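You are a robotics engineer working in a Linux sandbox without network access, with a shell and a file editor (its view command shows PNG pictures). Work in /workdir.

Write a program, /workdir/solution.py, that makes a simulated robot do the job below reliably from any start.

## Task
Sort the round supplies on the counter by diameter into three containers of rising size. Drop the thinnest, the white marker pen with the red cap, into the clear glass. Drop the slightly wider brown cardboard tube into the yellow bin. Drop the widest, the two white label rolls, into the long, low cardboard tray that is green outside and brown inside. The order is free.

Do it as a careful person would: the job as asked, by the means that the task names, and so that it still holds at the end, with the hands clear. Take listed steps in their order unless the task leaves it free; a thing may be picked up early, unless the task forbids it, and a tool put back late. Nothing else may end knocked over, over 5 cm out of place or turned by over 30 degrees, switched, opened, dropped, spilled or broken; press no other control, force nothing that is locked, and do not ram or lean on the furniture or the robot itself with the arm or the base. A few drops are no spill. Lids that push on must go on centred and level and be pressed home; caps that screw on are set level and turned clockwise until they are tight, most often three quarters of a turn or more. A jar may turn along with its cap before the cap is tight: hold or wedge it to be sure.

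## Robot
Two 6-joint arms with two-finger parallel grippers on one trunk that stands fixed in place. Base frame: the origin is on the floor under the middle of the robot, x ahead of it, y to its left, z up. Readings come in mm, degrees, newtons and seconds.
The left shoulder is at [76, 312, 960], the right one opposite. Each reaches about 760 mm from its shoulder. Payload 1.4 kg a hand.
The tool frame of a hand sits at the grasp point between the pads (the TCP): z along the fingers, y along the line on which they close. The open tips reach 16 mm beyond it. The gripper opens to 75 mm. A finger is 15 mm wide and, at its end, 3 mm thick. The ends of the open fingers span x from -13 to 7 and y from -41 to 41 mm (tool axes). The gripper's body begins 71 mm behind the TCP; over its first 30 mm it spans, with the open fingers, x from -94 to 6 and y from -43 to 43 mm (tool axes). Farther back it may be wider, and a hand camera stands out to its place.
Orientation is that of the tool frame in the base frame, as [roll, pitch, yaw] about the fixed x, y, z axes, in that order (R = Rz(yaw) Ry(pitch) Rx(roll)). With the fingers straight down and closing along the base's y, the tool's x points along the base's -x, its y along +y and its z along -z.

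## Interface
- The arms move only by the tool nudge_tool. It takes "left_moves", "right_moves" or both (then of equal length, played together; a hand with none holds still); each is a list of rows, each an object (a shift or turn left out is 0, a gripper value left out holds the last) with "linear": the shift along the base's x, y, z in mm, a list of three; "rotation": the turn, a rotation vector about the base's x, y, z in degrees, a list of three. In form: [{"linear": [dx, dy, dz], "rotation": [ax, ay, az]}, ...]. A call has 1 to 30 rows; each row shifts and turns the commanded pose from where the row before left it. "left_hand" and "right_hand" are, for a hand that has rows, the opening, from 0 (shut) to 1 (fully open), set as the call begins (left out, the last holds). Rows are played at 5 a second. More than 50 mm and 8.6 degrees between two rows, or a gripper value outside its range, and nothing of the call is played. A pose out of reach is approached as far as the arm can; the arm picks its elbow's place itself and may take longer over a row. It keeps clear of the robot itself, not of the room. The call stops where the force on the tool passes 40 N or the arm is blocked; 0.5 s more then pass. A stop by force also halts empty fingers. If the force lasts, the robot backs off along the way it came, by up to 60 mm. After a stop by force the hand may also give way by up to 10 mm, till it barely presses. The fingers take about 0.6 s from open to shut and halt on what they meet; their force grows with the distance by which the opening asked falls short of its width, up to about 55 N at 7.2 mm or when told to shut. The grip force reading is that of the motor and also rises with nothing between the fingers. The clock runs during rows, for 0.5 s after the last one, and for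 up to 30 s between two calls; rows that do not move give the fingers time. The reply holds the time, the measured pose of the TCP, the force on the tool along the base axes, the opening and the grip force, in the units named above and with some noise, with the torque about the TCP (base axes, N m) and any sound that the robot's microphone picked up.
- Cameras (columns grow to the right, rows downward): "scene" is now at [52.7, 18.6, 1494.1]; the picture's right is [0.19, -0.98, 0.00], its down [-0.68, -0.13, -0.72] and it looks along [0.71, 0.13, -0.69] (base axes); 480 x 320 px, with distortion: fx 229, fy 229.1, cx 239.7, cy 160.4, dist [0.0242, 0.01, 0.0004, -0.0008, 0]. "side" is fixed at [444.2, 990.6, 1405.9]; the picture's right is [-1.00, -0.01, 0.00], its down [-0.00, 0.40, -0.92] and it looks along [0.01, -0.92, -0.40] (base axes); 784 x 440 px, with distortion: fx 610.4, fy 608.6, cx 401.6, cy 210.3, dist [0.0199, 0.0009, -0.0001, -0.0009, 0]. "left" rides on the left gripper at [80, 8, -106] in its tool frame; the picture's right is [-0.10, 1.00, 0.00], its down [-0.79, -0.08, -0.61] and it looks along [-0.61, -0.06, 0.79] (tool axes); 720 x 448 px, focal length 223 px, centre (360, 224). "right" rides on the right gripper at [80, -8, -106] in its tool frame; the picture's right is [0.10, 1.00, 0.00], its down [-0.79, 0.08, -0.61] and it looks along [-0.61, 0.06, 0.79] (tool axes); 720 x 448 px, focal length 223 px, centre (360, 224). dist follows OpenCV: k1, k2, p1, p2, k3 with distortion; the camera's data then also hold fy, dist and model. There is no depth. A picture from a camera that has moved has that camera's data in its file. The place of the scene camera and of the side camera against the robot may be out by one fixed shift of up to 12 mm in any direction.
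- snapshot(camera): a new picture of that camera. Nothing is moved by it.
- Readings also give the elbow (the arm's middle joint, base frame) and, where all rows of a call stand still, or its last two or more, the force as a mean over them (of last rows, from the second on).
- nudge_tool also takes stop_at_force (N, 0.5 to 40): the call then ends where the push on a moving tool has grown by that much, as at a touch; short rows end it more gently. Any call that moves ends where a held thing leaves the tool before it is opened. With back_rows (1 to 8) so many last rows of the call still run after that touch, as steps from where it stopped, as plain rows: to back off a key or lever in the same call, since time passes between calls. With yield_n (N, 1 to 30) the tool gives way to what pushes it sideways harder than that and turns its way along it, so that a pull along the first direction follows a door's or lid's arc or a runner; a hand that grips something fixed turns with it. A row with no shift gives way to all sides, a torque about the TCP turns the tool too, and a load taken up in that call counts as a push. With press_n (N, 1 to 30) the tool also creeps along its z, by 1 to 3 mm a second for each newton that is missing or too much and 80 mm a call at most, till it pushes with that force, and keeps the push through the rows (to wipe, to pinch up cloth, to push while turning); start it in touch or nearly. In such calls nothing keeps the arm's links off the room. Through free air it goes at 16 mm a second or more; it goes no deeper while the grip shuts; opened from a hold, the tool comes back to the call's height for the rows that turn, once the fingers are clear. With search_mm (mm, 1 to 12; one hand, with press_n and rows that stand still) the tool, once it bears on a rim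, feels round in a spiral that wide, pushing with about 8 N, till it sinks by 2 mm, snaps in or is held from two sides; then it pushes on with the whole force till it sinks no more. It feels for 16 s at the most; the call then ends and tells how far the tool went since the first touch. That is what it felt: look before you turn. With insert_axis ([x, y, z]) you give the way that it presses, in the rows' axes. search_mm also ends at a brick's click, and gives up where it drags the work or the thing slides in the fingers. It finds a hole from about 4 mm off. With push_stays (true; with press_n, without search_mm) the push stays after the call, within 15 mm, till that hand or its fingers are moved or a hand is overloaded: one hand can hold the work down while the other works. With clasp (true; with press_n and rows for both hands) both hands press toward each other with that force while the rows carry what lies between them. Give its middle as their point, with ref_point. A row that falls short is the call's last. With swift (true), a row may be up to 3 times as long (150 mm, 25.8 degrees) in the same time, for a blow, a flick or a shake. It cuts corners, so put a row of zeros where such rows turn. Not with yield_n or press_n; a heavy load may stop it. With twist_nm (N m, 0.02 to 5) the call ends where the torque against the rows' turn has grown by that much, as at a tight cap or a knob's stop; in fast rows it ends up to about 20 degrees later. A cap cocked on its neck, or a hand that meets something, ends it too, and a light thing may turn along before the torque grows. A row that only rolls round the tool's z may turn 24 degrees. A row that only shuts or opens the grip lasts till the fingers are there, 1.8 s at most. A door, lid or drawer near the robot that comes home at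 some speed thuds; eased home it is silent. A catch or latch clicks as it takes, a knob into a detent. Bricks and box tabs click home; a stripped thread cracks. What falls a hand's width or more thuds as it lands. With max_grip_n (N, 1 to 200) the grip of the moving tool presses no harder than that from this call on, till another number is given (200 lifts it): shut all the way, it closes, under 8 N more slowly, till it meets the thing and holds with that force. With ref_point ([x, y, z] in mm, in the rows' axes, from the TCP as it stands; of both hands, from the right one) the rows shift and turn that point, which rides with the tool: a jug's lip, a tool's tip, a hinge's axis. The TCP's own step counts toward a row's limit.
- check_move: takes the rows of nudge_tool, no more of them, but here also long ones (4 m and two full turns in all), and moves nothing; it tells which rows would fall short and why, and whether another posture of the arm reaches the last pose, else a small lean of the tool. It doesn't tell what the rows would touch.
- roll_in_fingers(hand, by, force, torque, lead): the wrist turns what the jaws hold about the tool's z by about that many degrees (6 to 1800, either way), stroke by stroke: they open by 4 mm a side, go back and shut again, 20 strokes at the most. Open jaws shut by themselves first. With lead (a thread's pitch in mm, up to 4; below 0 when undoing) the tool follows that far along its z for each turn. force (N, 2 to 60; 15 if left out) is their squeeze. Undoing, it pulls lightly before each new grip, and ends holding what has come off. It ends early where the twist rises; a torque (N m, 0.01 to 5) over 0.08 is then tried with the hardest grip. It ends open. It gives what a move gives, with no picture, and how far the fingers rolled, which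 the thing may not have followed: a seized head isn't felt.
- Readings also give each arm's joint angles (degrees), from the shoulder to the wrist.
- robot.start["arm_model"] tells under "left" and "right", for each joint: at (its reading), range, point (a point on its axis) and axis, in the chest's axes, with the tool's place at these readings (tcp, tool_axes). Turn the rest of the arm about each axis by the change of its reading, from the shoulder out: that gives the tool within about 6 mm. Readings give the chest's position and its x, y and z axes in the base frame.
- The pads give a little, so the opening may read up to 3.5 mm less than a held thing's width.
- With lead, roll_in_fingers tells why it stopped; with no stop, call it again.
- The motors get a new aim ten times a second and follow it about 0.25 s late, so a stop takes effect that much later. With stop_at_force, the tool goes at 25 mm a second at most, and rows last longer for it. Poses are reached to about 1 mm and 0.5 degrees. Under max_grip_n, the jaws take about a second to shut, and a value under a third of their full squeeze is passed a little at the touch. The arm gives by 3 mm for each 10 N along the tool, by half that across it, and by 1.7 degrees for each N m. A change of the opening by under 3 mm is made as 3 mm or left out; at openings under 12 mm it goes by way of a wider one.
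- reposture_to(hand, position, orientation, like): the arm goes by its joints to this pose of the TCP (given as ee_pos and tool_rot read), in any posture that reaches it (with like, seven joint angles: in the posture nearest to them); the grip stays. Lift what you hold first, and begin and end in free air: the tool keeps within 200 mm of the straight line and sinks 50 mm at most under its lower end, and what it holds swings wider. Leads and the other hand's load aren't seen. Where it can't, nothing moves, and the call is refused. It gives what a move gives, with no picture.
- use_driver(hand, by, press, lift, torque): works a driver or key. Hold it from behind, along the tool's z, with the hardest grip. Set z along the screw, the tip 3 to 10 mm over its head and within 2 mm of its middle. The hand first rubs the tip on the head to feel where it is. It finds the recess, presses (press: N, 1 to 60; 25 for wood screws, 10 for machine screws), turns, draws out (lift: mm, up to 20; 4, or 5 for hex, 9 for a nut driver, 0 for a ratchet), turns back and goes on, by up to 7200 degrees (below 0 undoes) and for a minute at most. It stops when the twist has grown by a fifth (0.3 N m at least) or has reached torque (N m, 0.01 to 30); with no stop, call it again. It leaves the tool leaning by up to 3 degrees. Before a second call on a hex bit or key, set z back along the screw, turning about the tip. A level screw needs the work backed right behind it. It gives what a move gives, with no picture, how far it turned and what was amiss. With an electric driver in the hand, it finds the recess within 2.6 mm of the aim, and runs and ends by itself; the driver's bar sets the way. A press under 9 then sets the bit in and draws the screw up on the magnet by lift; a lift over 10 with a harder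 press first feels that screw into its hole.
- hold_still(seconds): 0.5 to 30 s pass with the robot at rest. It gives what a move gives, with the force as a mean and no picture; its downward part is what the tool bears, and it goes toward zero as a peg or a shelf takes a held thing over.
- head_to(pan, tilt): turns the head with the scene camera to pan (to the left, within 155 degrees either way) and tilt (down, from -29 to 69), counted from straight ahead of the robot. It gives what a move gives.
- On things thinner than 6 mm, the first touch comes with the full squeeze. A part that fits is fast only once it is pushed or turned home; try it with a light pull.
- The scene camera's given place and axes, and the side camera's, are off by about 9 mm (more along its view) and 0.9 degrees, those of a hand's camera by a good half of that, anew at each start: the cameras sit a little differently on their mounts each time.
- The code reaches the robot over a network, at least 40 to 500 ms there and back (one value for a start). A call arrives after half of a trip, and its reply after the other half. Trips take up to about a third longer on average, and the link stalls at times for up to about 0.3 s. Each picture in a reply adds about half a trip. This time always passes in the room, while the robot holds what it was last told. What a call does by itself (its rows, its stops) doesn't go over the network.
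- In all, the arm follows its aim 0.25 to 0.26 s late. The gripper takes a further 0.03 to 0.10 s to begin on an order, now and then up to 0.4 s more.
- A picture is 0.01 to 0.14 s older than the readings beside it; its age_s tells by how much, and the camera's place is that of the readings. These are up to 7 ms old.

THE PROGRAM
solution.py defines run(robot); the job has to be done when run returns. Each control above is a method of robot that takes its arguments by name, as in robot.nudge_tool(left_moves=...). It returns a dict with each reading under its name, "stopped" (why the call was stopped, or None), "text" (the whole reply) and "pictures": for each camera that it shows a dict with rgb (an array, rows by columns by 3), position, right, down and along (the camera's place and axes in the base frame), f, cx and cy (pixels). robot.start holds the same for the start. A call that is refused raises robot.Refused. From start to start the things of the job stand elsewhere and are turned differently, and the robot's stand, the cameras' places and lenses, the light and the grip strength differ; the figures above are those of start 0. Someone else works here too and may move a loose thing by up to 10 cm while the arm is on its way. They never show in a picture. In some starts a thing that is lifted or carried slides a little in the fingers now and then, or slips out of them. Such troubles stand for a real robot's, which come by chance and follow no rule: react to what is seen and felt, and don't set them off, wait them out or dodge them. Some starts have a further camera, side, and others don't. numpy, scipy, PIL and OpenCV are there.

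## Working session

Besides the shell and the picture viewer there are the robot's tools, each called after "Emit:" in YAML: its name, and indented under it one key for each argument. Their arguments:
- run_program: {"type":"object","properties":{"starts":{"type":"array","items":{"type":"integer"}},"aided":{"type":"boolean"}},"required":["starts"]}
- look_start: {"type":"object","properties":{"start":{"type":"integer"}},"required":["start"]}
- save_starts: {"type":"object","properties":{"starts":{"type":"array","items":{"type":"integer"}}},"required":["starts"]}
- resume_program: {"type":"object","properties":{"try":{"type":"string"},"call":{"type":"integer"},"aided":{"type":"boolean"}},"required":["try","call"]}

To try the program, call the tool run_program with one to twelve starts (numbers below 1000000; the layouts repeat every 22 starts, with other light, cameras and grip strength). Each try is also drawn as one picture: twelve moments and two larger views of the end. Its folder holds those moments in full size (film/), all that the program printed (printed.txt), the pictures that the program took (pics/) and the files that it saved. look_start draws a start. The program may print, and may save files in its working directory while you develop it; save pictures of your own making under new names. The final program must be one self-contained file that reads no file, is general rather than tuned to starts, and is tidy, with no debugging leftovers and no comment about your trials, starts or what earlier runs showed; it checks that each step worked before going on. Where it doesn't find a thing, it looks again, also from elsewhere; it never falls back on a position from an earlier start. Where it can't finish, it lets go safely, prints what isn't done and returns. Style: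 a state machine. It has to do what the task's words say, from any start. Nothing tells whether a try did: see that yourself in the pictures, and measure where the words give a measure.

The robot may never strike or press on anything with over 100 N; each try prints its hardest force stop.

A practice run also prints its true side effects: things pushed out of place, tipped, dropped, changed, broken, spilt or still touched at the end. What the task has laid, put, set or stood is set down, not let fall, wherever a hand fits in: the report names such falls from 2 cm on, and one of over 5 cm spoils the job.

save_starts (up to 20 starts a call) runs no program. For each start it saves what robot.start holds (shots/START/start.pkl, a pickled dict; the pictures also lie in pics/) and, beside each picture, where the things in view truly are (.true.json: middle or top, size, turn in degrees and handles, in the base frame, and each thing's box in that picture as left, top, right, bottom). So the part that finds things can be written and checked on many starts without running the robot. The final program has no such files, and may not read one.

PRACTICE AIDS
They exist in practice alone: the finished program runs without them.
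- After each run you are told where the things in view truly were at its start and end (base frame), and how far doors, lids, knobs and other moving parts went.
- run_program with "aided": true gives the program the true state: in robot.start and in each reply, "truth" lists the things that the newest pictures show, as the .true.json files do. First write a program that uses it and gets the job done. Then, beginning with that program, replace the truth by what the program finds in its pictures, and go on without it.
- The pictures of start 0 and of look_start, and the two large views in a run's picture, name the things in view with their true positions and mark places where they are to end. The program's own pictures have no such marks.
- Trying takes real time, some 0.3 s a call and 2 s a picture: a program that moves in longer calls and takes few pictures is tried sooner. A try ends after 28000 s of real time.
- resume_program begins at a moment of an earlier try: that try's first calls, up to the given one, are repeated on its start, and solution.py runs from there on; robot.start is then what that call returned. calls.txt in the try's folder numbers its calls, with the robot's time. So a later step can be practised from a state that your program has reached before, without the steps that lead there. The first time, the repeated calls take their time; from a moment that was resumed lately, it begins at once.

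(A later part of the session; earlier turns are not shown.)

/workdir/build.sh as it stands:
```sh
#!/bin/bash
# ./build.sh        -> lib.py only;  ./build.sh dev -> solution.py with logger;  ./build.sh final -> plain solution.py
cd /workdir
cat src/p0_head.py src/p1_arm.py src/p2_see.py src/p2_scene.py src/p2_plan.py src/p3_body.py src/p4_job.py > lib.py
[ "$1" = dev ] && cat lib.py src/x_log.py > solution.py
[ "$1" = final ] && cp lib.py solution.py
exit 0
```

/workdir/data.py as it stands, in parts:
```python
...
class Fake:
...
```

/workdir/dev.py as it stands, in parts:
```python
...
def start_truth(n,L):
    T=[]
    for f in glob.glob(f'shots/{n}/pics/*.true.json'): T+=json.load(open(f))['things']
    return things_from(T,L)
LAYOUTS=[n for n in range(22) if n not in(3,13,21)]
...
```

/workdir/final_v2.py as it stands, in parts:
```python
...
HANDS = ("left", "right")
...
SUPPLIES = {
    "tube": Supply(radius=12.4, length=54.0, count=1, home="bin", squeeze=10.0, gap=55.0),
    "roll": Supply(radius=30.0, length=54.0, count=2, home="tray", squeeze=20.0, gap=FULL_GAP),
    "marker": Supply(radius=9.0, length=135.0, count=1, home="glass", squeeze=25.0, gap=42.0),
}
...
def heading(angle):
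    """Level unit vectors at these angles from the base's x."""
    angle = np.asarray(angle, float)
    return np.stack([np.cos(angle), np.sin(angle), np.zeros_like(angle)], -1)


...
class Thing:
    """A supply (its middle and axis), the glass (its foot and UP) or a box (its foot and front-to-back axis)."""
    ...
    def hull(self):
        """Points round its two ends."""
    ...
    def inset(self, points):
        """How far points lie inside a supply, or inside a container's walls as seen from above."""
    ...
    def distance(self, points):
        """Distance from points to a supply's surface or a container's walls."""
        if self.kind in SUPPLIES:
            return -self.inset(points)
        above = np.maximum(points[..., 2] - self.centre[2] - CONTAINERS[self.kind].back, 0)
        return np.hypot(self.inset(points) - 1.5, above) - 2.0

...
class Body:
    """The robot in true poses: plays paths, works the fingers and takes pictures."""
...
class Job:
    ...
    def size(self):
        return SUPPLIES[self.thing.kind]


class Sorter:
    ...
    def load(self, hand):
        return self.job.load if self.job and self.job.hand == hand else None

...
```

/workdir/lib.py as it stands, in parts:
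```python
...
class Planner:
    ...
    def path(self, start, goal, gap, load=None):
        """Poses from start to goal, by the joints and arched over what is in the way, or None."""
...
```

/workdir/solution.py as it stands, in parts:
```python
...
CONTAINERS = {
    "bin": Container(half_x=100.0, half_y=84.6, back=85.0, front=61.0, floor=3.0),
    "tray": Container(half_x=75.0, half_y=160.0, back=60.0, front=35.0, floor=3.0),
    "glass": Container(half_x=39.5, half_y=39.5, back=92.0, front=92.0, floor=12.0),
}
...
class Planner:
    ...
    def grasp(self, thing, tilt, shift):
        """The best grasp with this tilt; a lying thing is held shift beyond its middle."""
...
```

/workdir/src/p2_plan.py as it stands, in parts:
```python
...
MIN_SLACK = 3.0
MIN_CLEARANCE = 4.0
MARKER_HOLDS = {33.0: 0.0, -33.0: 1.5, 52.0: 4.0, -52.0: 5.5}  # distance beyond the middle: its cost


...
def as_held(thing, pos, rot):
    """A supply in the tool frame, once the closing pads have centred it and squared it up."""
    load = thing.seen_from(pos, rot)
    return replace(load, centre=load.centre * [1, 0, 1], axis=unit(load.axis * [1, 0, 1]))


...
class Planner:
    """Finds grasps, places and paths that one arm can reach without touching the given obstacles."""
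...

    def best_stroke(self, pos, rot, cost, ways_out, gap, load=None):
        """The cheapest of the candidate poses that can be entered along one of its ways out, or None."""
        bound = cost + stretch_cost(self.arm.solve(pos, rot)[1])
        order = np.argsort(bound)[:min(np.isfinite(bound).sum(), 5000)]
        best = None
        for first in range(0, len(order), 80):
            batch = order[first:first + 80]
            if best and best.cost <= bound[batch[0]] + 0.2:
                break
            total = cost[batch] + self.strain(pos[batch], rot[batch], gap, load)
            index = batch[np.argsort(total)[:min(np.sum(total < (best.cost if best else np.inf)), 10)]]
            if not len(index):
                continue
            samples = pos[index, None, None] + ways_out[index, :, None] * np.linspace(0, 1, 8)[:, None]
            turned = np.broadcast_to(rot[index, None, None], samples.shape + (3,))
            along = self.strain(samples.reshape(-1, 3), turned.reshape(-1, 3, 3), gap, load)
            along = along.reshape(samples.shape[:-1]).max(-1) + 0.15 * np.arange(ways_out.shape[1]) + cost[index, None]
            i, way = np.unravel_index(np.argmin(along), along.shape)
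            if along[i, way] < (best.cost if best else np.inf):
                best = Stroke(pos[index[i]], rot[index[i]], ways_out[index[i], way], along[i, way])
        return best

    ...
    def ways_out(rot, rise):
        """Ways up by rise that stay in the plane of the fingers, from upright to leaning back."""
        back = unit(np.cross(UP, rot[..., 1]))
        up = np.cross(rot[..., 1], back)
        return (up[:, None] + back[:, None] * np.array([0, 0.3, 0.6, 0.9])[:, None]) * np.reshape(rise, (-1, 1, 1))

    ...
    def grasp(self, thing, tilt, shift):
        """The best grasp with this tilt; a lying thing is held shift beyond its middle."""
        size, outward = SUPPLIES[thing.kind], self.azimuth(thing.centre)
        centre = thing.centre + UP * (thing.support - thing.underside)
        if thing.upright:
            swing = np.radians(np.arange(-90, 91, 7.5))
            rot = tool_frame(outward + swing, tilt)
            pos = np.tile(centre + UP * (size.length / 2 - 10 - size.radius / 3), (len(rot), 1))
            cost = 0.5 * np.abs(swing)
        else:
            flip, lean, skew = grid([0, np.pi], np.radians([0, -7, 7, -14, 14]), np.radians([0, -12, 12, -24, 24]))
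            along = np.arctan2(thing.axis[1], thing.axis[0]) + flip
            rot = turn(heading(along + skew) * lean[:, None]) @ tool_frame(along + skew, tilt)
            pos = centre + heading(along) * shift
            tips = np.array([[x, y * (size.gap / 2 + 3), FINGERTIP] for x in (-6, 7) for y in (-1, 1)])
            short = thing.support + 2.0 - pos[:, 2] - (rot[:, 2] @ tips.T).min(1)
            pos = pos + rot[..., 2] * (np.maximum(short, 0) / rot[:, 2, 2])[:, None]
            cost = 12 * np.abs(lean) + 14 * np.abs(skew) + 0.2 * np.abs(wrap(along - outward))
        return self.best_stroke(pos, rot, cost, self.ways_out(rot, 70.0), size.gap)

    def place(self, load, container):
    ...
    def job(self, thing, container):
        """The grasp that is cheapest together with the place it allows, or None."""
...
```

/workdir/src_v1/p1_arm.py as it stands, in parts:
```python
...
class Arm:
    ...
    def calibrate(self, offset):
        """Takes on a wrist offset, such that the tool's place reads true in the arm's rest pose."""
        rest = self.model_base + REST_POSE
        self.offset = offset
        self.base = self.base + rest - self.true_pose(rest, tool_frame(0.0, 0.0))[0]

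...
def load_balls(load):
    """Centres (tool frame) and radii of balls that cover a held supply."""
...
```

```bash
cd /workdir && cp -r src src_v2 && cat t_plan.py t_holds.py data.py | head -120; sed -n 70,200p src/p0_head.py; grep -n "def load_balls" -A14 src/*.py
```

```text
import lib as L, time
from lib import *
from dev import *
for n in LAYOUTS:
    s=pickle.load(open(f'shots/{n}/start.pkl','rb'))
    arms={h:Arm(h,s['arm_model'][h],np.array(s['chest position'])) for h in HANDS}
    W=start_truth(n,L)
    line=f'{n}:'
    t0=time.time()
    for k in('tube','roll','marker'):
        for th in [w for w in W if w.kind==k]:
            cont=[w for w in W if w.kind==SUPPLIES[k].home][0]
            res=[]
            for h in HANDS:
                P=Planner(arms[h],[w for w in W if w is not th])
                j=P.job(th,cont,P)
                if j: res.append((j[0],h,j,P))
            if not res: line+=f' {k} NONE |'; continue
            c,h,(c,g,tilt,shift,p),P=min(res,key=lambda r:r[0])
            load=as_held(th,g.pos,g.rot); fin=load.moved(p.pos,p.rot)
            path=P.path((g.pos+g.way_out,g.rot),(p.pos+p.way_out,p.rot),2*SUPPLIES[k].radius,load)
            drop=fin.centre[2]-half_height(k,fin.axis)-860-CONTAINERS[cont.kind].floor
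            line+=f' {k} {h[0]} g{g.cost:.1f} p{p.cost:.1f} t{np.degrees(tilt):.0f}>{np.degrees(np.arccos(-p.rot[2,2])):.0f} s{shift:.0f} lean{np.degrees(np.arccos(min(1,abs(fin.axis[2])))):.0f} d{drop:.0f} {"" if path else "NOPATH"}|'
            W.remove(th); W.append(fin)
    print(line,f'{time.time()-t0:.1f}s')
from data import *
from multiprocessing import Pool
np.set_printoptions(suppress=True,precision=1,linewidth=200)
def one(s):
    S=pickle.load(open(f'shots/{s}/start.pkl','rb')); B=Body(Fake(S)); T=start_truth(s,L)
    m=[t for t in T if t.kind=='marker'][0]; g=[t for t in T if t.kind=='glass'][0]
    obs=[t for t in T if t.kind in CONTAINERS]
    res=[]
    for h in HANDS:
        P=Planner(B.arms[h],obs)
        for tilt,shift in zip(*grid(np.radians(np.arange(-40,61,5)),list(MARKER_HOLDS))):
            gr=P.grasp(m,tilt,shift); ld=gr and as_held(m,gr.pos,gr.rot); pl=gr and P.place(ld,g)
            if pl:
                le=ld.axis*np.sign(ld.axis@ld.centre)
                res.append((gr.cost+pl.cost+0.3*angle_between(gr.rot,pl.rot)+MARKER_HOLDS[shift],h[0],round(np.degrees(tilt)),shift,np.degrees(np.arctan2(le[0],le[2]))))
    res.sort()
    f=lambda r:'%.1f %s tilt %d shift %d long %.0f'%r
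    alt=[r for r in res if abs(r[4]+35)>30]; alt2=[r for r in res if r[4]>0]
    return '%2d best %s | off-axis>30: %s | camera side: %s'%(s,f(res[0]),alt and f(alt[0]),alt2 and f(alt2[0]))
with Pool(2) as p:
    for r in p.map(one,LAYOUTS+[n+22 for n in LAYOUTS if n+22<40]): print(r)
"""calibrated views of logged runs (dev only)"""
from dev import *
import lib as L
from lib import *
class Fake:
    def __init__(s,start): s.start=start
def setread(B,h,rd,gap):
    B.readings=dict(B.readings); B.readings[h+'_ee_pos']=rd[0]; B.readings[h+'_tool_rot']=Rotation.from_matrix(rd[1]).as_euler('xyz',degrees=True); B.readings[h+'_finger_gap']=gap
def load_run(run,tags=None):
    s=int(run.split('start')[1]); LK=looks(run)
    S=pickle.load(open(f'shots/{s}/start.pkl','rb')); B=Body(Fake(S))
    out=[]
    for h in HANDS:
        mine=[l for l in LK if l['cam']==h]
        rds=[tuple(map(np.array,l['poses'][h])) for l in mine]
        cf=f'{run}/calib2_{h}.pkl'
        if not os.path.exists(cf):
            B.calibrate(h,[(S['pictures'][h],B.reading(h))]+[(loadpic(l['file']),q) for l,q in zip(mine[:2],rds)])
            pickle.dump((B.mounts[h],B.tints[h],B.arms[h]),open(cf,'wb'))
        B.mounts[h],B.tints[h],B.arms[h]=pickle.load(open(cf,'rb'))
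        for l,rd in zip(mine,rds):
            if tags and l['tag'] not in tags: continue
            setread(B,h,rd,l['gaps'][h]); v=B.develop(h,loadpic(l['file']),rd).without(*B.gripper(h))
            l['tool']=B.pose(h); l['tview']=v; l['view']=v.moved(*l['tool']); l['off']=np.degrees(B.arms[h].offset[3:]); l['mount']=B.mounts[h]; l['run']=run; l['arm']=B.arms[h]
            l['things']=things_from(l['truth'],L); out.append(l)
    return out
def draw(im,v,look,centre,axis,col=(255,0,255),k=1,o=(0,0)):
    F=look.frames(unit(v.origin-centre)[None],axis[None]); P,sh=look.outline((F[0]@(v.origin-centre))[None],1)
    P=P[0] if P.ndim==4 else P
    for (a,b),s in zip(v.project(centre+P@F[0]),sh[0]):
        if s and a.real>-500 and b.real>-500:
            m=(a+b)/2; cv2.circle(im,(int(((m.real+.5-o[0])*k-.5)*16),int(((m.imag+.5-o[1])*k-.5)*16)),12,col,-1,cv2.LINE_AA,4)
SHOTS=[s for s in range(40) if s%22 not in(3,13,21)]
def load2(run,states=None,ns=None,cams=HANDS):
    """snapshots of a dev-logged run as calibrated views"""
    D=pickle.load(open(run+'/log.pkl','rb')); log=D['log']; B=Body(Fake(log[0])); out=[]
    for h in HANDS:
        B.mounts[h],B.tints[h],off=D['calib'][h]; B.arms[h].calibrate(off)
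    fs=sorted((f[:-4] for f in glob.glob(run+'/pics/*.png') if not os.path.basename(f).startswith('000_')),key=lambda f:int(os.path.basename(f).split('_')[0]))
    for i in range(1,len(log)): log[i]={**{k:v for k,v in log[i-1].items() if k.startswith(('left_','right_','time'))},**log[i]}
    for e,f in zip([e for e in log if e['call']=='snapshot'],fs):
        h=e['kw']['camera']
        if (states and e['state'] not in states) or (ns and e['n'] not in ns) or h not in cams: continue
        B.readings=e; assert f.endswith(h); p=dict(e['pics'][h]); p['rgb']=cv2.imread(f+'.png')[...,::-1].copy()
        v=B.develop(h,p,B.reading(h)).without(*B.gripper(h)); tool=B.pose(h)
        out.append(dict(n=e['n'],cam=h,state=e['state'],file=f,tview=v,view=v.moved(*tool),tool=tool,gap=B.gap(h),truth=e.get('truth'),arm=B.arms[h],time=e['time'],
            known=[Thing(*t) for t in e.get('things',[])],load=e.get('load') and Thing(*e['load']),things=things_from(e.get('truth') or [],L)))
    return out
def show(ls,name,cols=3,scale=0.7,extra=None):
    from mont import mont
    ims=[]
    for l in ls:
        v=l['view']; im=v.rgb[...,::-1].copy()
        for t in l['known']: draw(im,v,LOOKS[t.kind],t.centre,t.axis)
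        if l['load']: t=l['load'].moved(*l['tool']); draw(im,v,LOOKS[t.kind],t.centre,t.axis,(255,255,0))
        for t in l.get('extra',[]): draw(im,v,LOOKS[t.kind],t.centre,t.axis,(0,200,0))
        im=cv2.resize(im[::-1,::-1],None,fx=scale,fy=scale,interpolation=cv2.INTER_AREA); cv2.putText(im,'%d %s'%(l['n'],l['state']),(5,18),0,0.55,(0,0,255),2); ims.append(im)
    cv2.imwrite(name,mont(ims,cols))
    angle = np.asarray(angle, float)
    return np.stack([np.cos(angle), np.sin(angle), np.zeros_like(angle)], -1)


def wrap(angle):
    return (angle + np.pi) % (2 * np.pi) - np.pi


def grid(*values):
    """Every combination of the given values, as one flat array for each argument."""
    return [g.ravel() for g in np.meshgrid(*(np.asarray(v, float) for v in values), indexing="ij")]


def turn(vector):
    return Rotation.from_rotvec(vector).as_matrix()


def angle_between(rot_a, rot_b):
    return np.arccos(np.clip((np.sum(rot_a * rot_b, (-1, -2)) - 1) / 2, -1, 1))


def tool_frame(azimuth, tilt):
    """Tool axes with a level closing line, the fingers leaning from straight down toward azimuth by tilt."""
    azimuth, tilt = np.broadcast_arrays(np.asarray(azimuth, float), np.asarray(tilt, float))
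    y = heading(azimuth + np.pi / 2)
    z = heading(azimuth) * np.sin(tilt)[..., None] - UP * np.cos(tilt)[..., None]
    return np.stack([np.cross(y, z), y, z], -1)


@dataclass(eq=False)
class Thing:
    """A supply (its middle and axis), the glass (its foot and UP) or a box (its foot and front-to-back axis)."""
    kind: str
    centre: np.ndarray
    axis: np.ndarray
    score: float = 0.0

    @property
    def upright(self):
        return abs(self.axis[2]) > 0.7

    @property
    def underside(self):
        return self.centre[2] - (half_height(self.kind, self.axis) if self.kind in SUPPLIES else 0.0)

    @property
    def support(self):
        """The height of what it rests on: the counter, unless it is clearly higher."""
        return self.underside if self.underside > COUNTER + 16 else COUNTER

    @property
    def pose(self):
        return self.centre, self.frame()

    def frame(self):
        """Its own axes, as columns."""
        if self.kind in BOXES:
            return np.stack([self.axis, np.cross(UP, self.axis), UP], -1)
        across = unit(np.cross(self.axis, np.eye(3)[np.argmin(np.abs(self.axis))]))
        return np.stack([across, np.cross(self.axis, across), self.axis], -1)

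    def hull(self):
        """Points round its two ends."""
        ring = heading(np.linspace(0, 2 * np.pi, 16, endpoint=False))
        if self.kind in SUPPLIES:
            size = SUPPLIES[self.kind]
            ring, heights = ring * size.radius, (-size.length / 2, size.length / 2)
        else:
            size = CONTAINERS[self.kind]
            ring = ring / np.abs(ring).max(1, keepdims=True) if self.kind in BOXES else ring
            ring, heights = ring * [size.half_x, size.half_y, 0], (0, size.back)
        return self.centre + np.concatenate([ring + UP * height for height in heights]) @ self.frame().T

    def inset(self, points):
        """How far points lie inside a supply, or inside a container's walls as seen from above."""
        x, y, z = np.moveaxis((points - self.centre) @ self.frame(), -1, 0)
        if self.kind in SUPPLIES:
            size = SUPPLIES[self.kind]
            a, b = np.hypot(x, y) - size.radius, np.abs(z) - size.length / 2
        elif self.kind in BOXES:
            size = CONTAINERS[self.kind]
            a, b = np.abs(x) - size.half_x, np.abs(y) - size.half_y
        else:
            return CONTAINERS[self.kind].half_x - np.hypot(x, y)
        return -np.hypot(np.maximum(a, 0), np.maximum(b, 0)) - np.minimum(np.maximum(a, b), 0)

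    def distance(self, points):
        """Distance from points to a supply's surface or a container's walls."""
        if self.kind in SUPPLIES:
            return -self.inset(points)
        above = np.maximum(points[..., 2] - self.centre[2] - CONTAINERS[self.kind].back, 0)
        return np.hypot(self.inset(points) - 1.5, above) - 2.0

    def can_hold(self, other):
        if self.kind == "glass":
            return other.kind == "marker" and other.upright
        return self.kind in BOXES and other.kind in SUPPLIES

    def holds(self, other):
        return self.can_hold(other) and self.inset(other.centre) > 0

    def clashes(self, other):
        """Whether the two would have to share their room."""
        low, high = sorted((self, other), key=lambda thing: thing.underside)
        if self.can_hold(other) or other.can_hold(self) or high.underside > low.hull()[:, 2].max() - 10:
            return False
        return any(a.inset(b.centre + (b.hull() - b.centre) * np.array([0, 0.4, 0.75])[:, None, None]).max() > 0
                   for a, b in ((self, other), (other, self)))

    def apart(self, other):
        """How far two sightings of one kind lie apart, counting a turn as well."""
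        along = self.axis @ other.axis
        along = along if self.kind in BOXES else abs(along)
        return np.linalg.norm(self.centre - other.centre) + 50 * np.arccos(np.clip(along, -1, 1))

    def moved(self, pos, rot):
        """This thing, given in a frame with that pose, in the outer frame."""
        return replace(self, centre=pos + rot @ self.centre, axis=rot @ self.axis)

    def seen_from(self, pos, rot):
        return replace(self, centre=rot.T @ (self.centre - pos), axis=rot.T @ self.axis)


def half_height(kind, axis):
    """How far a supply with this axis reaches below its middle."""
    size, steep = SUPPLIES[kind], np.abs(axis[..., 2])
    return size.length / 2 * steep + size.radius * np.sqrt(np.maximum(1 - steep ** 2, 0))
src/p1_arm.py:123:def load_balls(load):
src/p1_arm.py-124-    """Centres (tool frame) and radii of balls that cover a held supply."""
src/p1_arm.py-125-    size = SUPPLIES[load.kind]
src/p1_arm.py-126-    radius = min(size.radius, 10.0)
src/p1_arm.py-127-    along = np.linspace(radius - size.length / 2, size.length / 2 - radius, int(size.length / 12) + 1)
src/p1_arm.py-128-    ring = heading(np.linspace(0, 2 * np.pi, 12 if size.radius > radius else 1, endpoint=False)) @ load.frame().T
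src/p1_arm.py-129-    centres = load.centre + along[:, None, None] * load.axis + ring * (size.radius - radius)
src/p1_arm.py-130-    return centres.reshape(-1, 3), np.full(centres.size // 3, radius)
```

```bash
cd /workdir && python3 - <<'E'
p='src/p2_plan.py'; s=open(p).read()
s=s.replace('''    def best_stroke(self, pos, rot, cost, ways_out, gap, load=None):
        """The cheapest of the candidate poses that can be entered along one of its ways out, or None."""
        bound = cost''','''    def brushing(self, thing, pos, rot, ways_out):
        """A cost for each way out of these grasps, by how close it takes the lifted thing to its neighbours."""
        centres, radii = load_balls(as_held(thing, pos[0], rot[0]))
        held = pos[:, None] + centres @ rot.transpose(0, 2, 1)
        swept = held[:, None, None] + ways_out[:, :, None, None] * np.linspace(0, 1, 8)[:, None, None]
        room = np.full(ways_out.shape[:2], LOAD_CLEARANCE)
        for obstacle in self.obstacles:
            if obstacle.distance(thing.centre) < SUPPLIES[thing.kind].length / 2 + 100:
                room = np.minimum(room, (obstacle.distance(swept) - radii).min((2, 3)))
        return 0.05 * (LOAD_CLEARANCE - room) ** 2

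    def best_stroke(self, pos, rot, cost, ways_out, gap, load=None, way_costs=0.0):
        """The cheapest of the candidate poses that can be entered along one of its ways out, or None."""
        way_costs = cost[:, None] + way_costs + 0.15 * np.arange(ways_out.shape[1])
        cost = way_costs.min(1)
        bound = cost''')
s=s.replace('''            along = along.reshape(samples.shape[:-1]).max(-1) + 0.15 * np.arange(ways_out.shape[1]) + cost[index, None]
''','''            along = along.reshape(samples.shape[:-1]).max(-1) + way_costs[index]
''')
s=s.replace('''        return self.best_stroke(pos, rot, cost, self.ways_out(rot, 70.0), size.gap)
''','''        ways_out = self.ways_out(rot, 70.0)
        return self.best_stroke(pos, rot, cost, ways_out, size.gap, way_costs=self.brushing(thing, pos, rot, ways_out))
''')
s=s.replace('''MIN_CLEARANCE = 4.0
''','''MIN_CLEARANCE = 4.0
LOAD_CLEARANCE = 12.0
''')
open(p,'w').write(s)
E
./build.sh; diff src_v2/p2_plan.py src/p2_plan.py
cat > t_brush.py <<'E'
from data import *
import final_v2 as O, time, sys
from multiprocessing import Pool
def swept(M,th,g,obs):
    ld=M.as_held(th,g.pos,g.rot); c,r=M.load_balls(ld)
    pts=(g.pos+c@g.rot.T)[None]+g.way_out*np.linspace(0,1,30)[:,None,None]
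    c0,r0=M.load_balls(th)
    d=[((o.distance(pts)-r).min(),o.kind) for o in obs]
    return min(d)+(min((o.distance(c0)-r0).min() for o in obs),)
def one(a):
    s,seed=a
    S=pickle.load(open(f'shots/{s}/start.pkl','rb')); out=[]
    for M in (O,L):
        B=M.Body(Fake(S)); T=start_truth(s,M); rng=np.random.default_rng(seed*100+s)
        if seed:
            for h in HANDS: B.arms[h].calibrate(np.radians(rng.normal(0,3,3)))
            for t in T:
                if t.kind in('marker','tube','glass'):
                    for _ in range(50):
                        c=t.centre+heading(rng.uniform(0,7))*rng.uniform(0,70); ax=t.axis if t.kind!='marker' else heading(rng.uniform(0,7))
                        n=M.Thing(t.kind,c,ax); pts=n.hull(); pts=np.concatenate([pts,n.centre+(pts-n.centre)*.5,[n.centre]])
                        edge=[o for o in T if o.kind=='tray'][0].centre[0]
                        if all(o is t or o.inset(pts).max()<-4 for o in T) and pts[:,0].min()>edge-190 and pts[:,0].max()<edge+70: t.centre,t.axis=c,ax; break
        res=[]
        for th in [t for t in T if t.kind in SUPPLIES]:
            home=[t for t in T if t.kind==SUPPLIES[th.kind].home][0]
            obs=[t for t in T if t is not th and not(th.kind=='marker' and t.kind in SUPPLIES) and not(th.kind=='roll' and t.kind=='tube')]
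            t0=time.process_time()
            js=[(g.cost,h,g) for h in HANDS for g in [M.Planner(B.arms[h],obs).job(th,home)] if g]
            dt=time.process_time()-t0
            if not js: res.append((th.kind,None)); continue
            c,h,g=min(js,key=lambda j:j[0])
            res.append((th.kind,c,h[0],np.degrees(np.arccos(-g.rot[2,2])),np.hypot(*g.way_out[:2]),*swept(M,th,g,obs),dt,g.pos))
        out.append(res)
    return a,out
if __name__=='__main__':
    seeds=eval(sys.argv[1]); n=0; tt=[0,0]
    f=lambda r:'NONE' if r[1] is None else 'cost %.1f %s tilt %.0f slant %.0f room %.0f %s (start %.0f)'%r[1:8]
    with Pool(os.cpu_count()) as p:
        for a,(o,w) in p.imap(one,[(s,k) for k in seeds for s in LAYOUTS]):
            for x,y in zip(o,w):
                n+=1
                if x[1] is not None and y[1] is not None: tt[0]+=x[8]; tt[1]+=y[8]
                if x[1] is None or y[1] is None or min(x[5],y[5])<5 or np.abs(x[9]-y[9]).max()>1: print(a,x[0],'| old',f(x),'| new',f(y),flush=True)
    print(n,'jobs, time',tt)
E
nproc; grep -n "def calibrate" -A8 src/p1_arm.py; timeout 550 python3 t_brush.py "[0]"
```

```text
6a7
> LOAD_CLEARANCE = 12.0
71c72,83
<     def best_stroke(self, pos, rot, cost, ways_out, gap, load=None):
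---
>     def brushing(self, thing, pos, rot, ways_out):
>         """A cost for each way out of these grasps, by how close it takes the lifted thing to its neighbours."""
>         centres, radii = load_balls(as_held(thing, pos[0], rot[0]))
>         held = pos[:, None] + centres @ rot.transpose(0, 2, 1)
>         swept = held[:, None, None] + ways_out[:, :, None, None] * np.linspace(0, 1, 8)[:, None, None]
>         room = np.full(ways_out.shape[:2], LOAD_CLEARANCE)
>         for obstacle in self.obstacles:
>             if obstacle.distance(thing.centre) < SUPPLIES[thing.kind].length / 2 + 100:
>                 room = np.minimum(room, (obstacle.distance(swept) - radii).min((2, 3)))
>         return 0.05 * (LOAD_CLEARANCE - room) ** 2
> 
>     def best_stroke(self, pos, rot, cost, ways_out, gap, load=None, way_costs=0.0):
72a85,86
>         way_costs = cost[:, None] + way_costs + 0.15 * np.arange(ways_out.shape[1])
>         cost = way_costs.min(1)
87c101
<             along = along.reshape(samples.shape[:-1]).max(-1) + 0.15 * np.arange(ways_out.shape[1]) + cost[index, None]
---
>             along = along.reshape(samples.shape[:-1]).max(-1) + way_costs[index]
121c135,136
<         return self.best_stroke(pos, rot, cost, self.ways_out(rot, 70.0), size.gap)
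---
>         ways_out = self.ways_out(rot, 70.0)
>         return self.best_stroke(pos, rot, cost, ways_out, size.gap, way_costs=self.brushing(thing, pos, rot, ways_out))
2
88:    def calibrate(self, offset):
89-        """Takes on a wrist offset, such that the tool's place reads true in the arm's rest pose."""
90-        rest = self.model_base + REST_POSE
91-        self.offset = offset
92-        self.base = self.base + rest - self.true_pose(rest, tool_frame(0.0, 0.0))[0]
93-
94-    def link_balls(self, posture):
95-        """Centres and radii of balls that cover the forearm and the wrist."""
96-        points, swing = self.joints(posture)
76 jobs, time [46.28055878100002, 56.265390406999984]
```

```bash
cd /workdir && sed -i 's/calibrate(np.radians(rng.normal(0,3,3)))/calibrate(np.r_[0,0,0,np.radians(rng.normal(0,3,3))])/' t_brush.py && sed -n 60,87p src/p1_arm.py && timeout 560 python3 t_brush.py "[1,2,3,4,5]"
```

```text
        """Shoulder, elbow, wrist pitch joint and wrist centre, and the axis of the side swing."""
        chain = self.shoulder + np.cumsum(self.links * np.exp(1j * posture[..., 1:4]), -1)
        chain = np.concatenate([np.full_like(chain[..., :1], self.shoulder), chain], -1)
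        outward = heading(posture[..., 0])
        points = self.base + outward[..., None, :] * chain.real[..., None] + UP * chain.imag[..., None]
        return points, outward * np.cos(posture[..., 3:4]) + UP * np.sin(posture[..., 3:4])

    def pose(self, posture):
        points, swing = self.joints(posture)
        normal = heading(posture[..., 0] + np.pi / 2)
        side, roll = posture[..., 4:5], posture[..., 5:6]
        z = np.cross(normal, swing) * np.cos(side) + normal * np.sin(side)
        y = np.cross(swing, z) * np.cos(roll) + swing * np.sin(roll)
        rot = np.stack([np.cross(y, z), y, z], -1)
        return points[..., 3, :] - rot @ self.wrist, rot

    def read_posture(self, pos, rot):
        """The posture that a reading of the tool's pose stands for."""
        return self.solve(pos + self.base - self.model_base, rot)[0]

    def true_pose(self, pos, rot):
        return self.pose(self.read_posture(pos, rot) + self.offset)

    def reading(self, pos, rot):
        """What the robot reads, and has to be told, for this true pose."""
        pos, rot = self.pose(self.solve(pos, rot)[0] - self.offset)
        return pos - self.base + self.model_base, rot

(18, 1) tube | old NONE | new NONE
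(9, 2) marker | old cost 4.2 l tilt 12 slant 43 room 3 glass (start 4) | new cost 6.1 l tilt 15 slant 42 room 22 glass (start 4)
(17, 2) marker | old cost 6.2 l tilt 20 slant 0 room 5 glass (start 5) | new cost 8.9 l tilt 20 slant 0 room 5 glass (start 5)
(18, 2) marker | old cost 1.8 l tilt 30 slant 42 room -4 glass (start 32) | new cost 1.9 l tilt 30 slant 21 room 13 glass (start 32)
(18, 2) tube | old cost 6.4 l tilt 40 slant 0 room 4 bin (start 4) | new cost 9.2 l tilt 40 slant 0 room 4 bin (start 4)
(6, 4) marker | old cost 8.2 l tilt 7 slant 9 room 3 glass (start 3) | new cost 11.4 l tilt 15 slant 17 room 3 glass (start 3)
(6, 5) marker | old cost 3.0 l tilt 40 slant 0 room 4 glass (start 4) | new cost 4.5 l tilt 40 slant 0 room 16 glass (start 4)
380 jobs, time [193.66285010999997, 232.24564582100004]
```

```bash
cd /workdir && cat > t_none.py <<'E'
from data import *
np.set_printoptions(suppress=True,precision=1,linewidth=200)
s,seed=18,1; M=L
S=pickle.load(open(f'shots/{s}/start.pkl','rb'))
B=M.Body(Fake(S)); T=start_truth(s,M); rng=np.random.default_rng(seed*100+s)
for h in HANDS: B.arms[h].calibrate(np.r_[0,0,0,np.radians(rng.normal(0,3,3))]); print(h,np.degrees(B.arms[h].offset))
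for t in T:
    if t.kind in('marker','tube','glass'):
        for _ in range(50):
            c=t.centre+heading(rng.uniform(0,7))*rng.uniform(0,70); ax=t.axis if t.kind!='marker' else heading(rng.uniform(0,7))
            n=M.Thing(t.kind,c,ax); pts=n.hull(); pts=np.concatenate([pts,n.centre+(pts-n.centre)*.5,[n.centre]])
            edge=[o for o in T if o.kind=='tray'][0].centre[0]
            if all(o is t or o.inset(pts).max()<-4 for o in T) and pts[:,0].min()>edge-190 and pts[:,0].max()<edge+70: t.centre,t.axis=c,ax; break
for t in T: print(t.kind,t.centre,t.axis)
th=[t for t in T if t.kind=='tube'][0]; home=[t for t in T if t.kind=='bin'][0]
for name,obs in (('all',[t for t in T if t is not th]),('no rolls',[t for t in T if t is not th and t.kind!='roll']),('containers',[t for t in T if t.kind in CONTAINERS])):
    for h in HANDS:
        P=Planner(B.arms[h],obs); g=P.job(th,home); print(name,h,g and g.cost,[bool(P.grasp(th,np.radians(a),0)) for a in range(20,61,5)])
E
python3 t_none.py; ./build.sh final; cp solution.py final_v3.py; md5sum solution.py; awk 'length>120' solution.py | wc -l; python3 -m pyflakes solution.py 2>&1 | head
```

```text
left [ 0.   0.   0.  -1.6  1.4  0.4]
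right [ 0.   0.   0.  -6.   1.1 -0.7]
marker [463.1 371.3 869. ] [ 0.8 -0.6  0. ]
glass [564.3 246.2 860. ] [0. 0. 1.]
tube [454.1   3.  887. ] [0. 0. 1.]
bin [579.   2. 860.] [1. 0. 0.]
roll [ 412. -257.  887.] [0. 0. 1.]
roll [418. -63. 887.] [0. 0. 1.]
tray [ 560. -280.  860.] [1. 0. 0.]
all left None [False, False, False, False, False, False, False, False, False]
all right None [False, False, False, False, False, False, False, False, False]
no rolls left 4.061608589538039 [False, False, False, False, True, True, True, True, False]
no rolls right 4.162400772015609 [False, False, False, False, True, True, True, True, False]
containers left 4.061608589538039 [False, False, False, False, True, True, True, True, False]
containers right 4.162400772015609 [False, False, False, False, True, True, True, True, False]
9d918f4d148d69abd14252049555d9b0  solution.py
0
python3.13: No module named pyflakes
```

Emit:
run_program:
  starts: [2018]

```text
start 2018: the program ran to its end; ended at 305 s after 143 calls; force stops 0; side effects: none; picture: runs/033_start2018/film.png
truly, at the start (base frame, mm): marker pen middle [490.0, 161.0, 869.0], turned 98.0 degrees; water glass middle [587.0, 154.0, 906.0], turned -110.0 degrees; spent label core middle [448.0, -42.0, 887.0], turned -164.0 degrees; returns bin middle [590.0, -10.0, 902.0], turned -90.0 degrees; label roll middle [423.0, -285.0, 887.0], turned -115.0 degrees; lip balm tray top [560.0, -280.0, 862.0], turned -90.0 degrees; label roll middle [430.0, -110.0, 887.0], turned -90.0 degrees; lip balm tray middle [560.0, -280.0, 890.0], turned -90.0 degrees; price checker switch middle [656.0, 338.0, 899.0], turned to 12.0 degrees (shut -12.0, open 12.0); void key middle [656.0, 260.0, 898.0], slid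 to -0.0 (shut 0.0, open 3.0); clear key middle [656.0, 200.0, 898.0], slid to -0.0 (shut 0.0, open 3.0); mint swirl lid middle [700.0, 465.0, 883.0], turned -90.0 degrees; lemon swirl lid middle [700.0, 540.0, 883.0], turned -90.0 degrees; lemon lip balm tester middle [700.0, 540.0, 866.0], turned -90.0 degrees; left counter cupboard door middle [429.0, 349.0, 491.0], turned to 0.0 degrees (shut 0.0, open 108.0); cash box key middle [672.0, -480.0, 946.0], turned to 0.0 degrees (shut 0.0, open 90.0)
truly, at the end (base frame, mm): marker pen middle [583.0, 151.0, 939.0], turned -7.0 degrees; water glass middle [587.0, 154.0, 906.0], turned -110.0 degrees; spent label core middle [566.0, -13.0, 890.0], turned -117.0 degrees; returns bin middle [590.0, -10.0, 902.0], turned -90.0 degrees; label roll middle [561.0, -351.0, 890.0], turned -115.0 degrees; lip balm tray top [560.0, -280.0, 862.0], turned -90.0 degrees; label roll middle [563.0, -214.0, 890.0], turned -116.0 degrees; lip balm tray middle [560.0, -280.0, 890.0], turned -90.0 degrees; cash box key middle [672.0, -480.0, 946.0], turned to 0.0 degrees (shut 0.0, open 90.0); price checker switch middle [656.0, 338.0, 899.0], turned to 12.0 degrees (shut -12.0, open 12.0); void key middle [656.0, 260.0, 898.0], slid to -0.0 (shut 0.0, open 3.0); mint swirl lid middle [700.0, 465.0, 883.0], turned -90.0 degrees; mint lip balm tester middle [700.0, 465.0, 866.0], turned -90.0 degrees; cash box lid middle [737.0, -480.0, 950.0], turned to -0.0 degrees (shut 0.0, open 105.0); lemon swirl lid middle [700.0, 540.0, 883.0], turned -90.0 degrees; lemon lip balm tester middle [700.0, 540.0, 866.0], turned -90.0 degrees
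truly, parts that move: price checker switch turns from -12 (shut) to 12 (open) degrees: 12 at the start, 12 to 12 on the way, 12 at the end; void key slides from 0 (shut) to 3 (open) mm: -0 at the start, -0 to -0 on the way, -0 at the end; clear key slides from 0 (shut) to 3 (open) mm: -0 at the start, -0 to -0 on the way, -0 at the end; left counter cupboard door turns from 0 (shut) to 108 (open) degrees: 0 at the start, 0 to 0 on the way, 0 at the end; cash box key turns from 0 (shut) to 90 (open) degrees: 0 at the start, 0 to 0 on the way, 0 at the end; print key slides from 0 (shut) to 3 (open) mm: -0 at the start, -0 to -0 on the way, -0 at the end; cash box lid turns from 0 (shut) to 105 (open) degrees: -0 at the start, -0 to -0 on the way, -0 at the end; label printer lid turns from 0 (shut) to 110 (open) degrees: -0 at the start, -0 to -0 on the way, -0 at the end
The marker slipped out of the fingers.
Done: all supplies are in their containers.
```

Emit:
run_program:
  starts: [3005,3013,3017]

```text
start 3005: the simulator could not run this start; take another

start 3013: the simulator could not run this start; take another

start 3017: the simulator could not run this start; take another
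```

```bash
cd /workdir && ls runs/033_start2018/pics | grep png | tail -32 | tr '\n' ' '; tail -52 runs/033_start2018/calls.txt | tr '\n' ';'; python3 - <<'E'
from PIL import Image, ImageDraw
import json,glob,os
r='runs/033_start2018/pics/'
fs=[f for f in sorted(glob.glob(r+'*_left.png')) if int(os.path.basename(f)[:3])>=118][:9]
M=Image.new('RGB',(540*3,336*3))
for i,f in enumerate(fs):
    im=Image.open(f).convert('RGB').rotate(180).resize((540,336),Image.LANCZOS)
    ImageDraw.Draw(im).text((4,4),os.path.basename(f),fill=(255,0,255))
    M.paste(im,(540*(i%3),336*(i//3)))
    d=json.load(open(f[:-4]+'.json')); print(os.path.basename(f),d['position'],d['along'])
M.save('tmp2018c.png')
E
```

```text
057_right.png 065_right.png 068_right.png 073_right.png 078_right.png 081_left.png 082_right.png 084_left.png 085_right.png 093_right.png 101_right.png 104_right.png 107_right.png 112_right.png 114_left.png 115_right.png 118_left.png 119_right.png 124_left.png 139_left.png 140_right.png 142_left.png 143_right.png 148_left.png 156_left.png 158_left.png 163_left.png 168_left.png 171_left.png 172_right.png 174_left.png 175_right.png 92 183.2 s nudge_tool;93 183.5 s snapshot;94 184.0 s snapshot;95 191.4 s nudge_tool;96 196.1 s nudge_tool;97 197.9 s nudge_tool;98 198.2 s snapshot;99 201.6 s nudge_tool;100 203.5 s nudge_tool;101 207.6 s nudge_tool;102 209.4 s nudge_tool;103 211.8 s nudge_tool;104 214.2 s nudge_tool;105 216.2 s hold_still;106 219.0 s nudge_tool;107 221.1 s nudge_tool;108 222.5 s nudge_tool;109 227.9 s nudge_tool;110 228.3 s snapshot;111 228.8 s snapshot;112 231.4 s nudge_tool;113 231.8 s snapshot;114 232.3 s snapshot;115 239.1 s nudge_tool;116 244.0 s nudge_tool;117 246.0 s nudge_tool;118 246.3 s snapshot;119 249.5 s nudge_tool;120 251.4 s nudge_tool;121 255.4 s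 nudge_tool;122 257.3 s nudge_tool;123 259.5 s nudge_tool;124 262.0 s nudge_tool;125 262.3 s snapshot;126 267.1 s nudge_tool;127 267.6 s snapshot;128 271.9 s nudge_tool;129 273.8 s nudge_tool;130 275.7 s nudge_tool;131 276.0 s snapshot;132 281.9 s nudge_tool;133 284.6 s nudge_tool;134 287.4 s nudge_tool;135 287.8 s snapshot;136 291.6 s nudge_tool;137 295.0 s nudge_tool;138 295.4 s snapshot;139 295.9 s snapshot;140 298.5 s nudge_tool;141 298.9 s snapshot;142 299.5 s snapshot;143 305.1 s nudge_tool;118_left.png [288.7, 225.8, 1115.1] [0.8477, -0.064, -0.5265]
124_left.png [476.4, 182.5, 1080.2] [0.1028, 0.1336, -0.9857]
139_left.png [375.9, 208.3, 1145.2] [0.9406, -0.0802, -0.3301]
142_left.png [286.1, 227.8, 1116.6] [0.8517, -0.0687, -0.5195]
148_left.png [469.1, 204.4, 1081.3] [0.0904, -0.0293, -0.9955]
156_left.png [460.1, 202.7, 1067.9] [0.0675, -0.0206, -0.9975]
158_left.png [451.0, 172.5, 1133.3] [0.9553, -0.0758, -0.2857]
163_left.png [444.8, 184.6, 1092.6] [0.9644, -0.2646, 0.0015]
168_left.png [442.5, 185.6, 1098.5] [0.9644, -0.2642, 0.0063]
```

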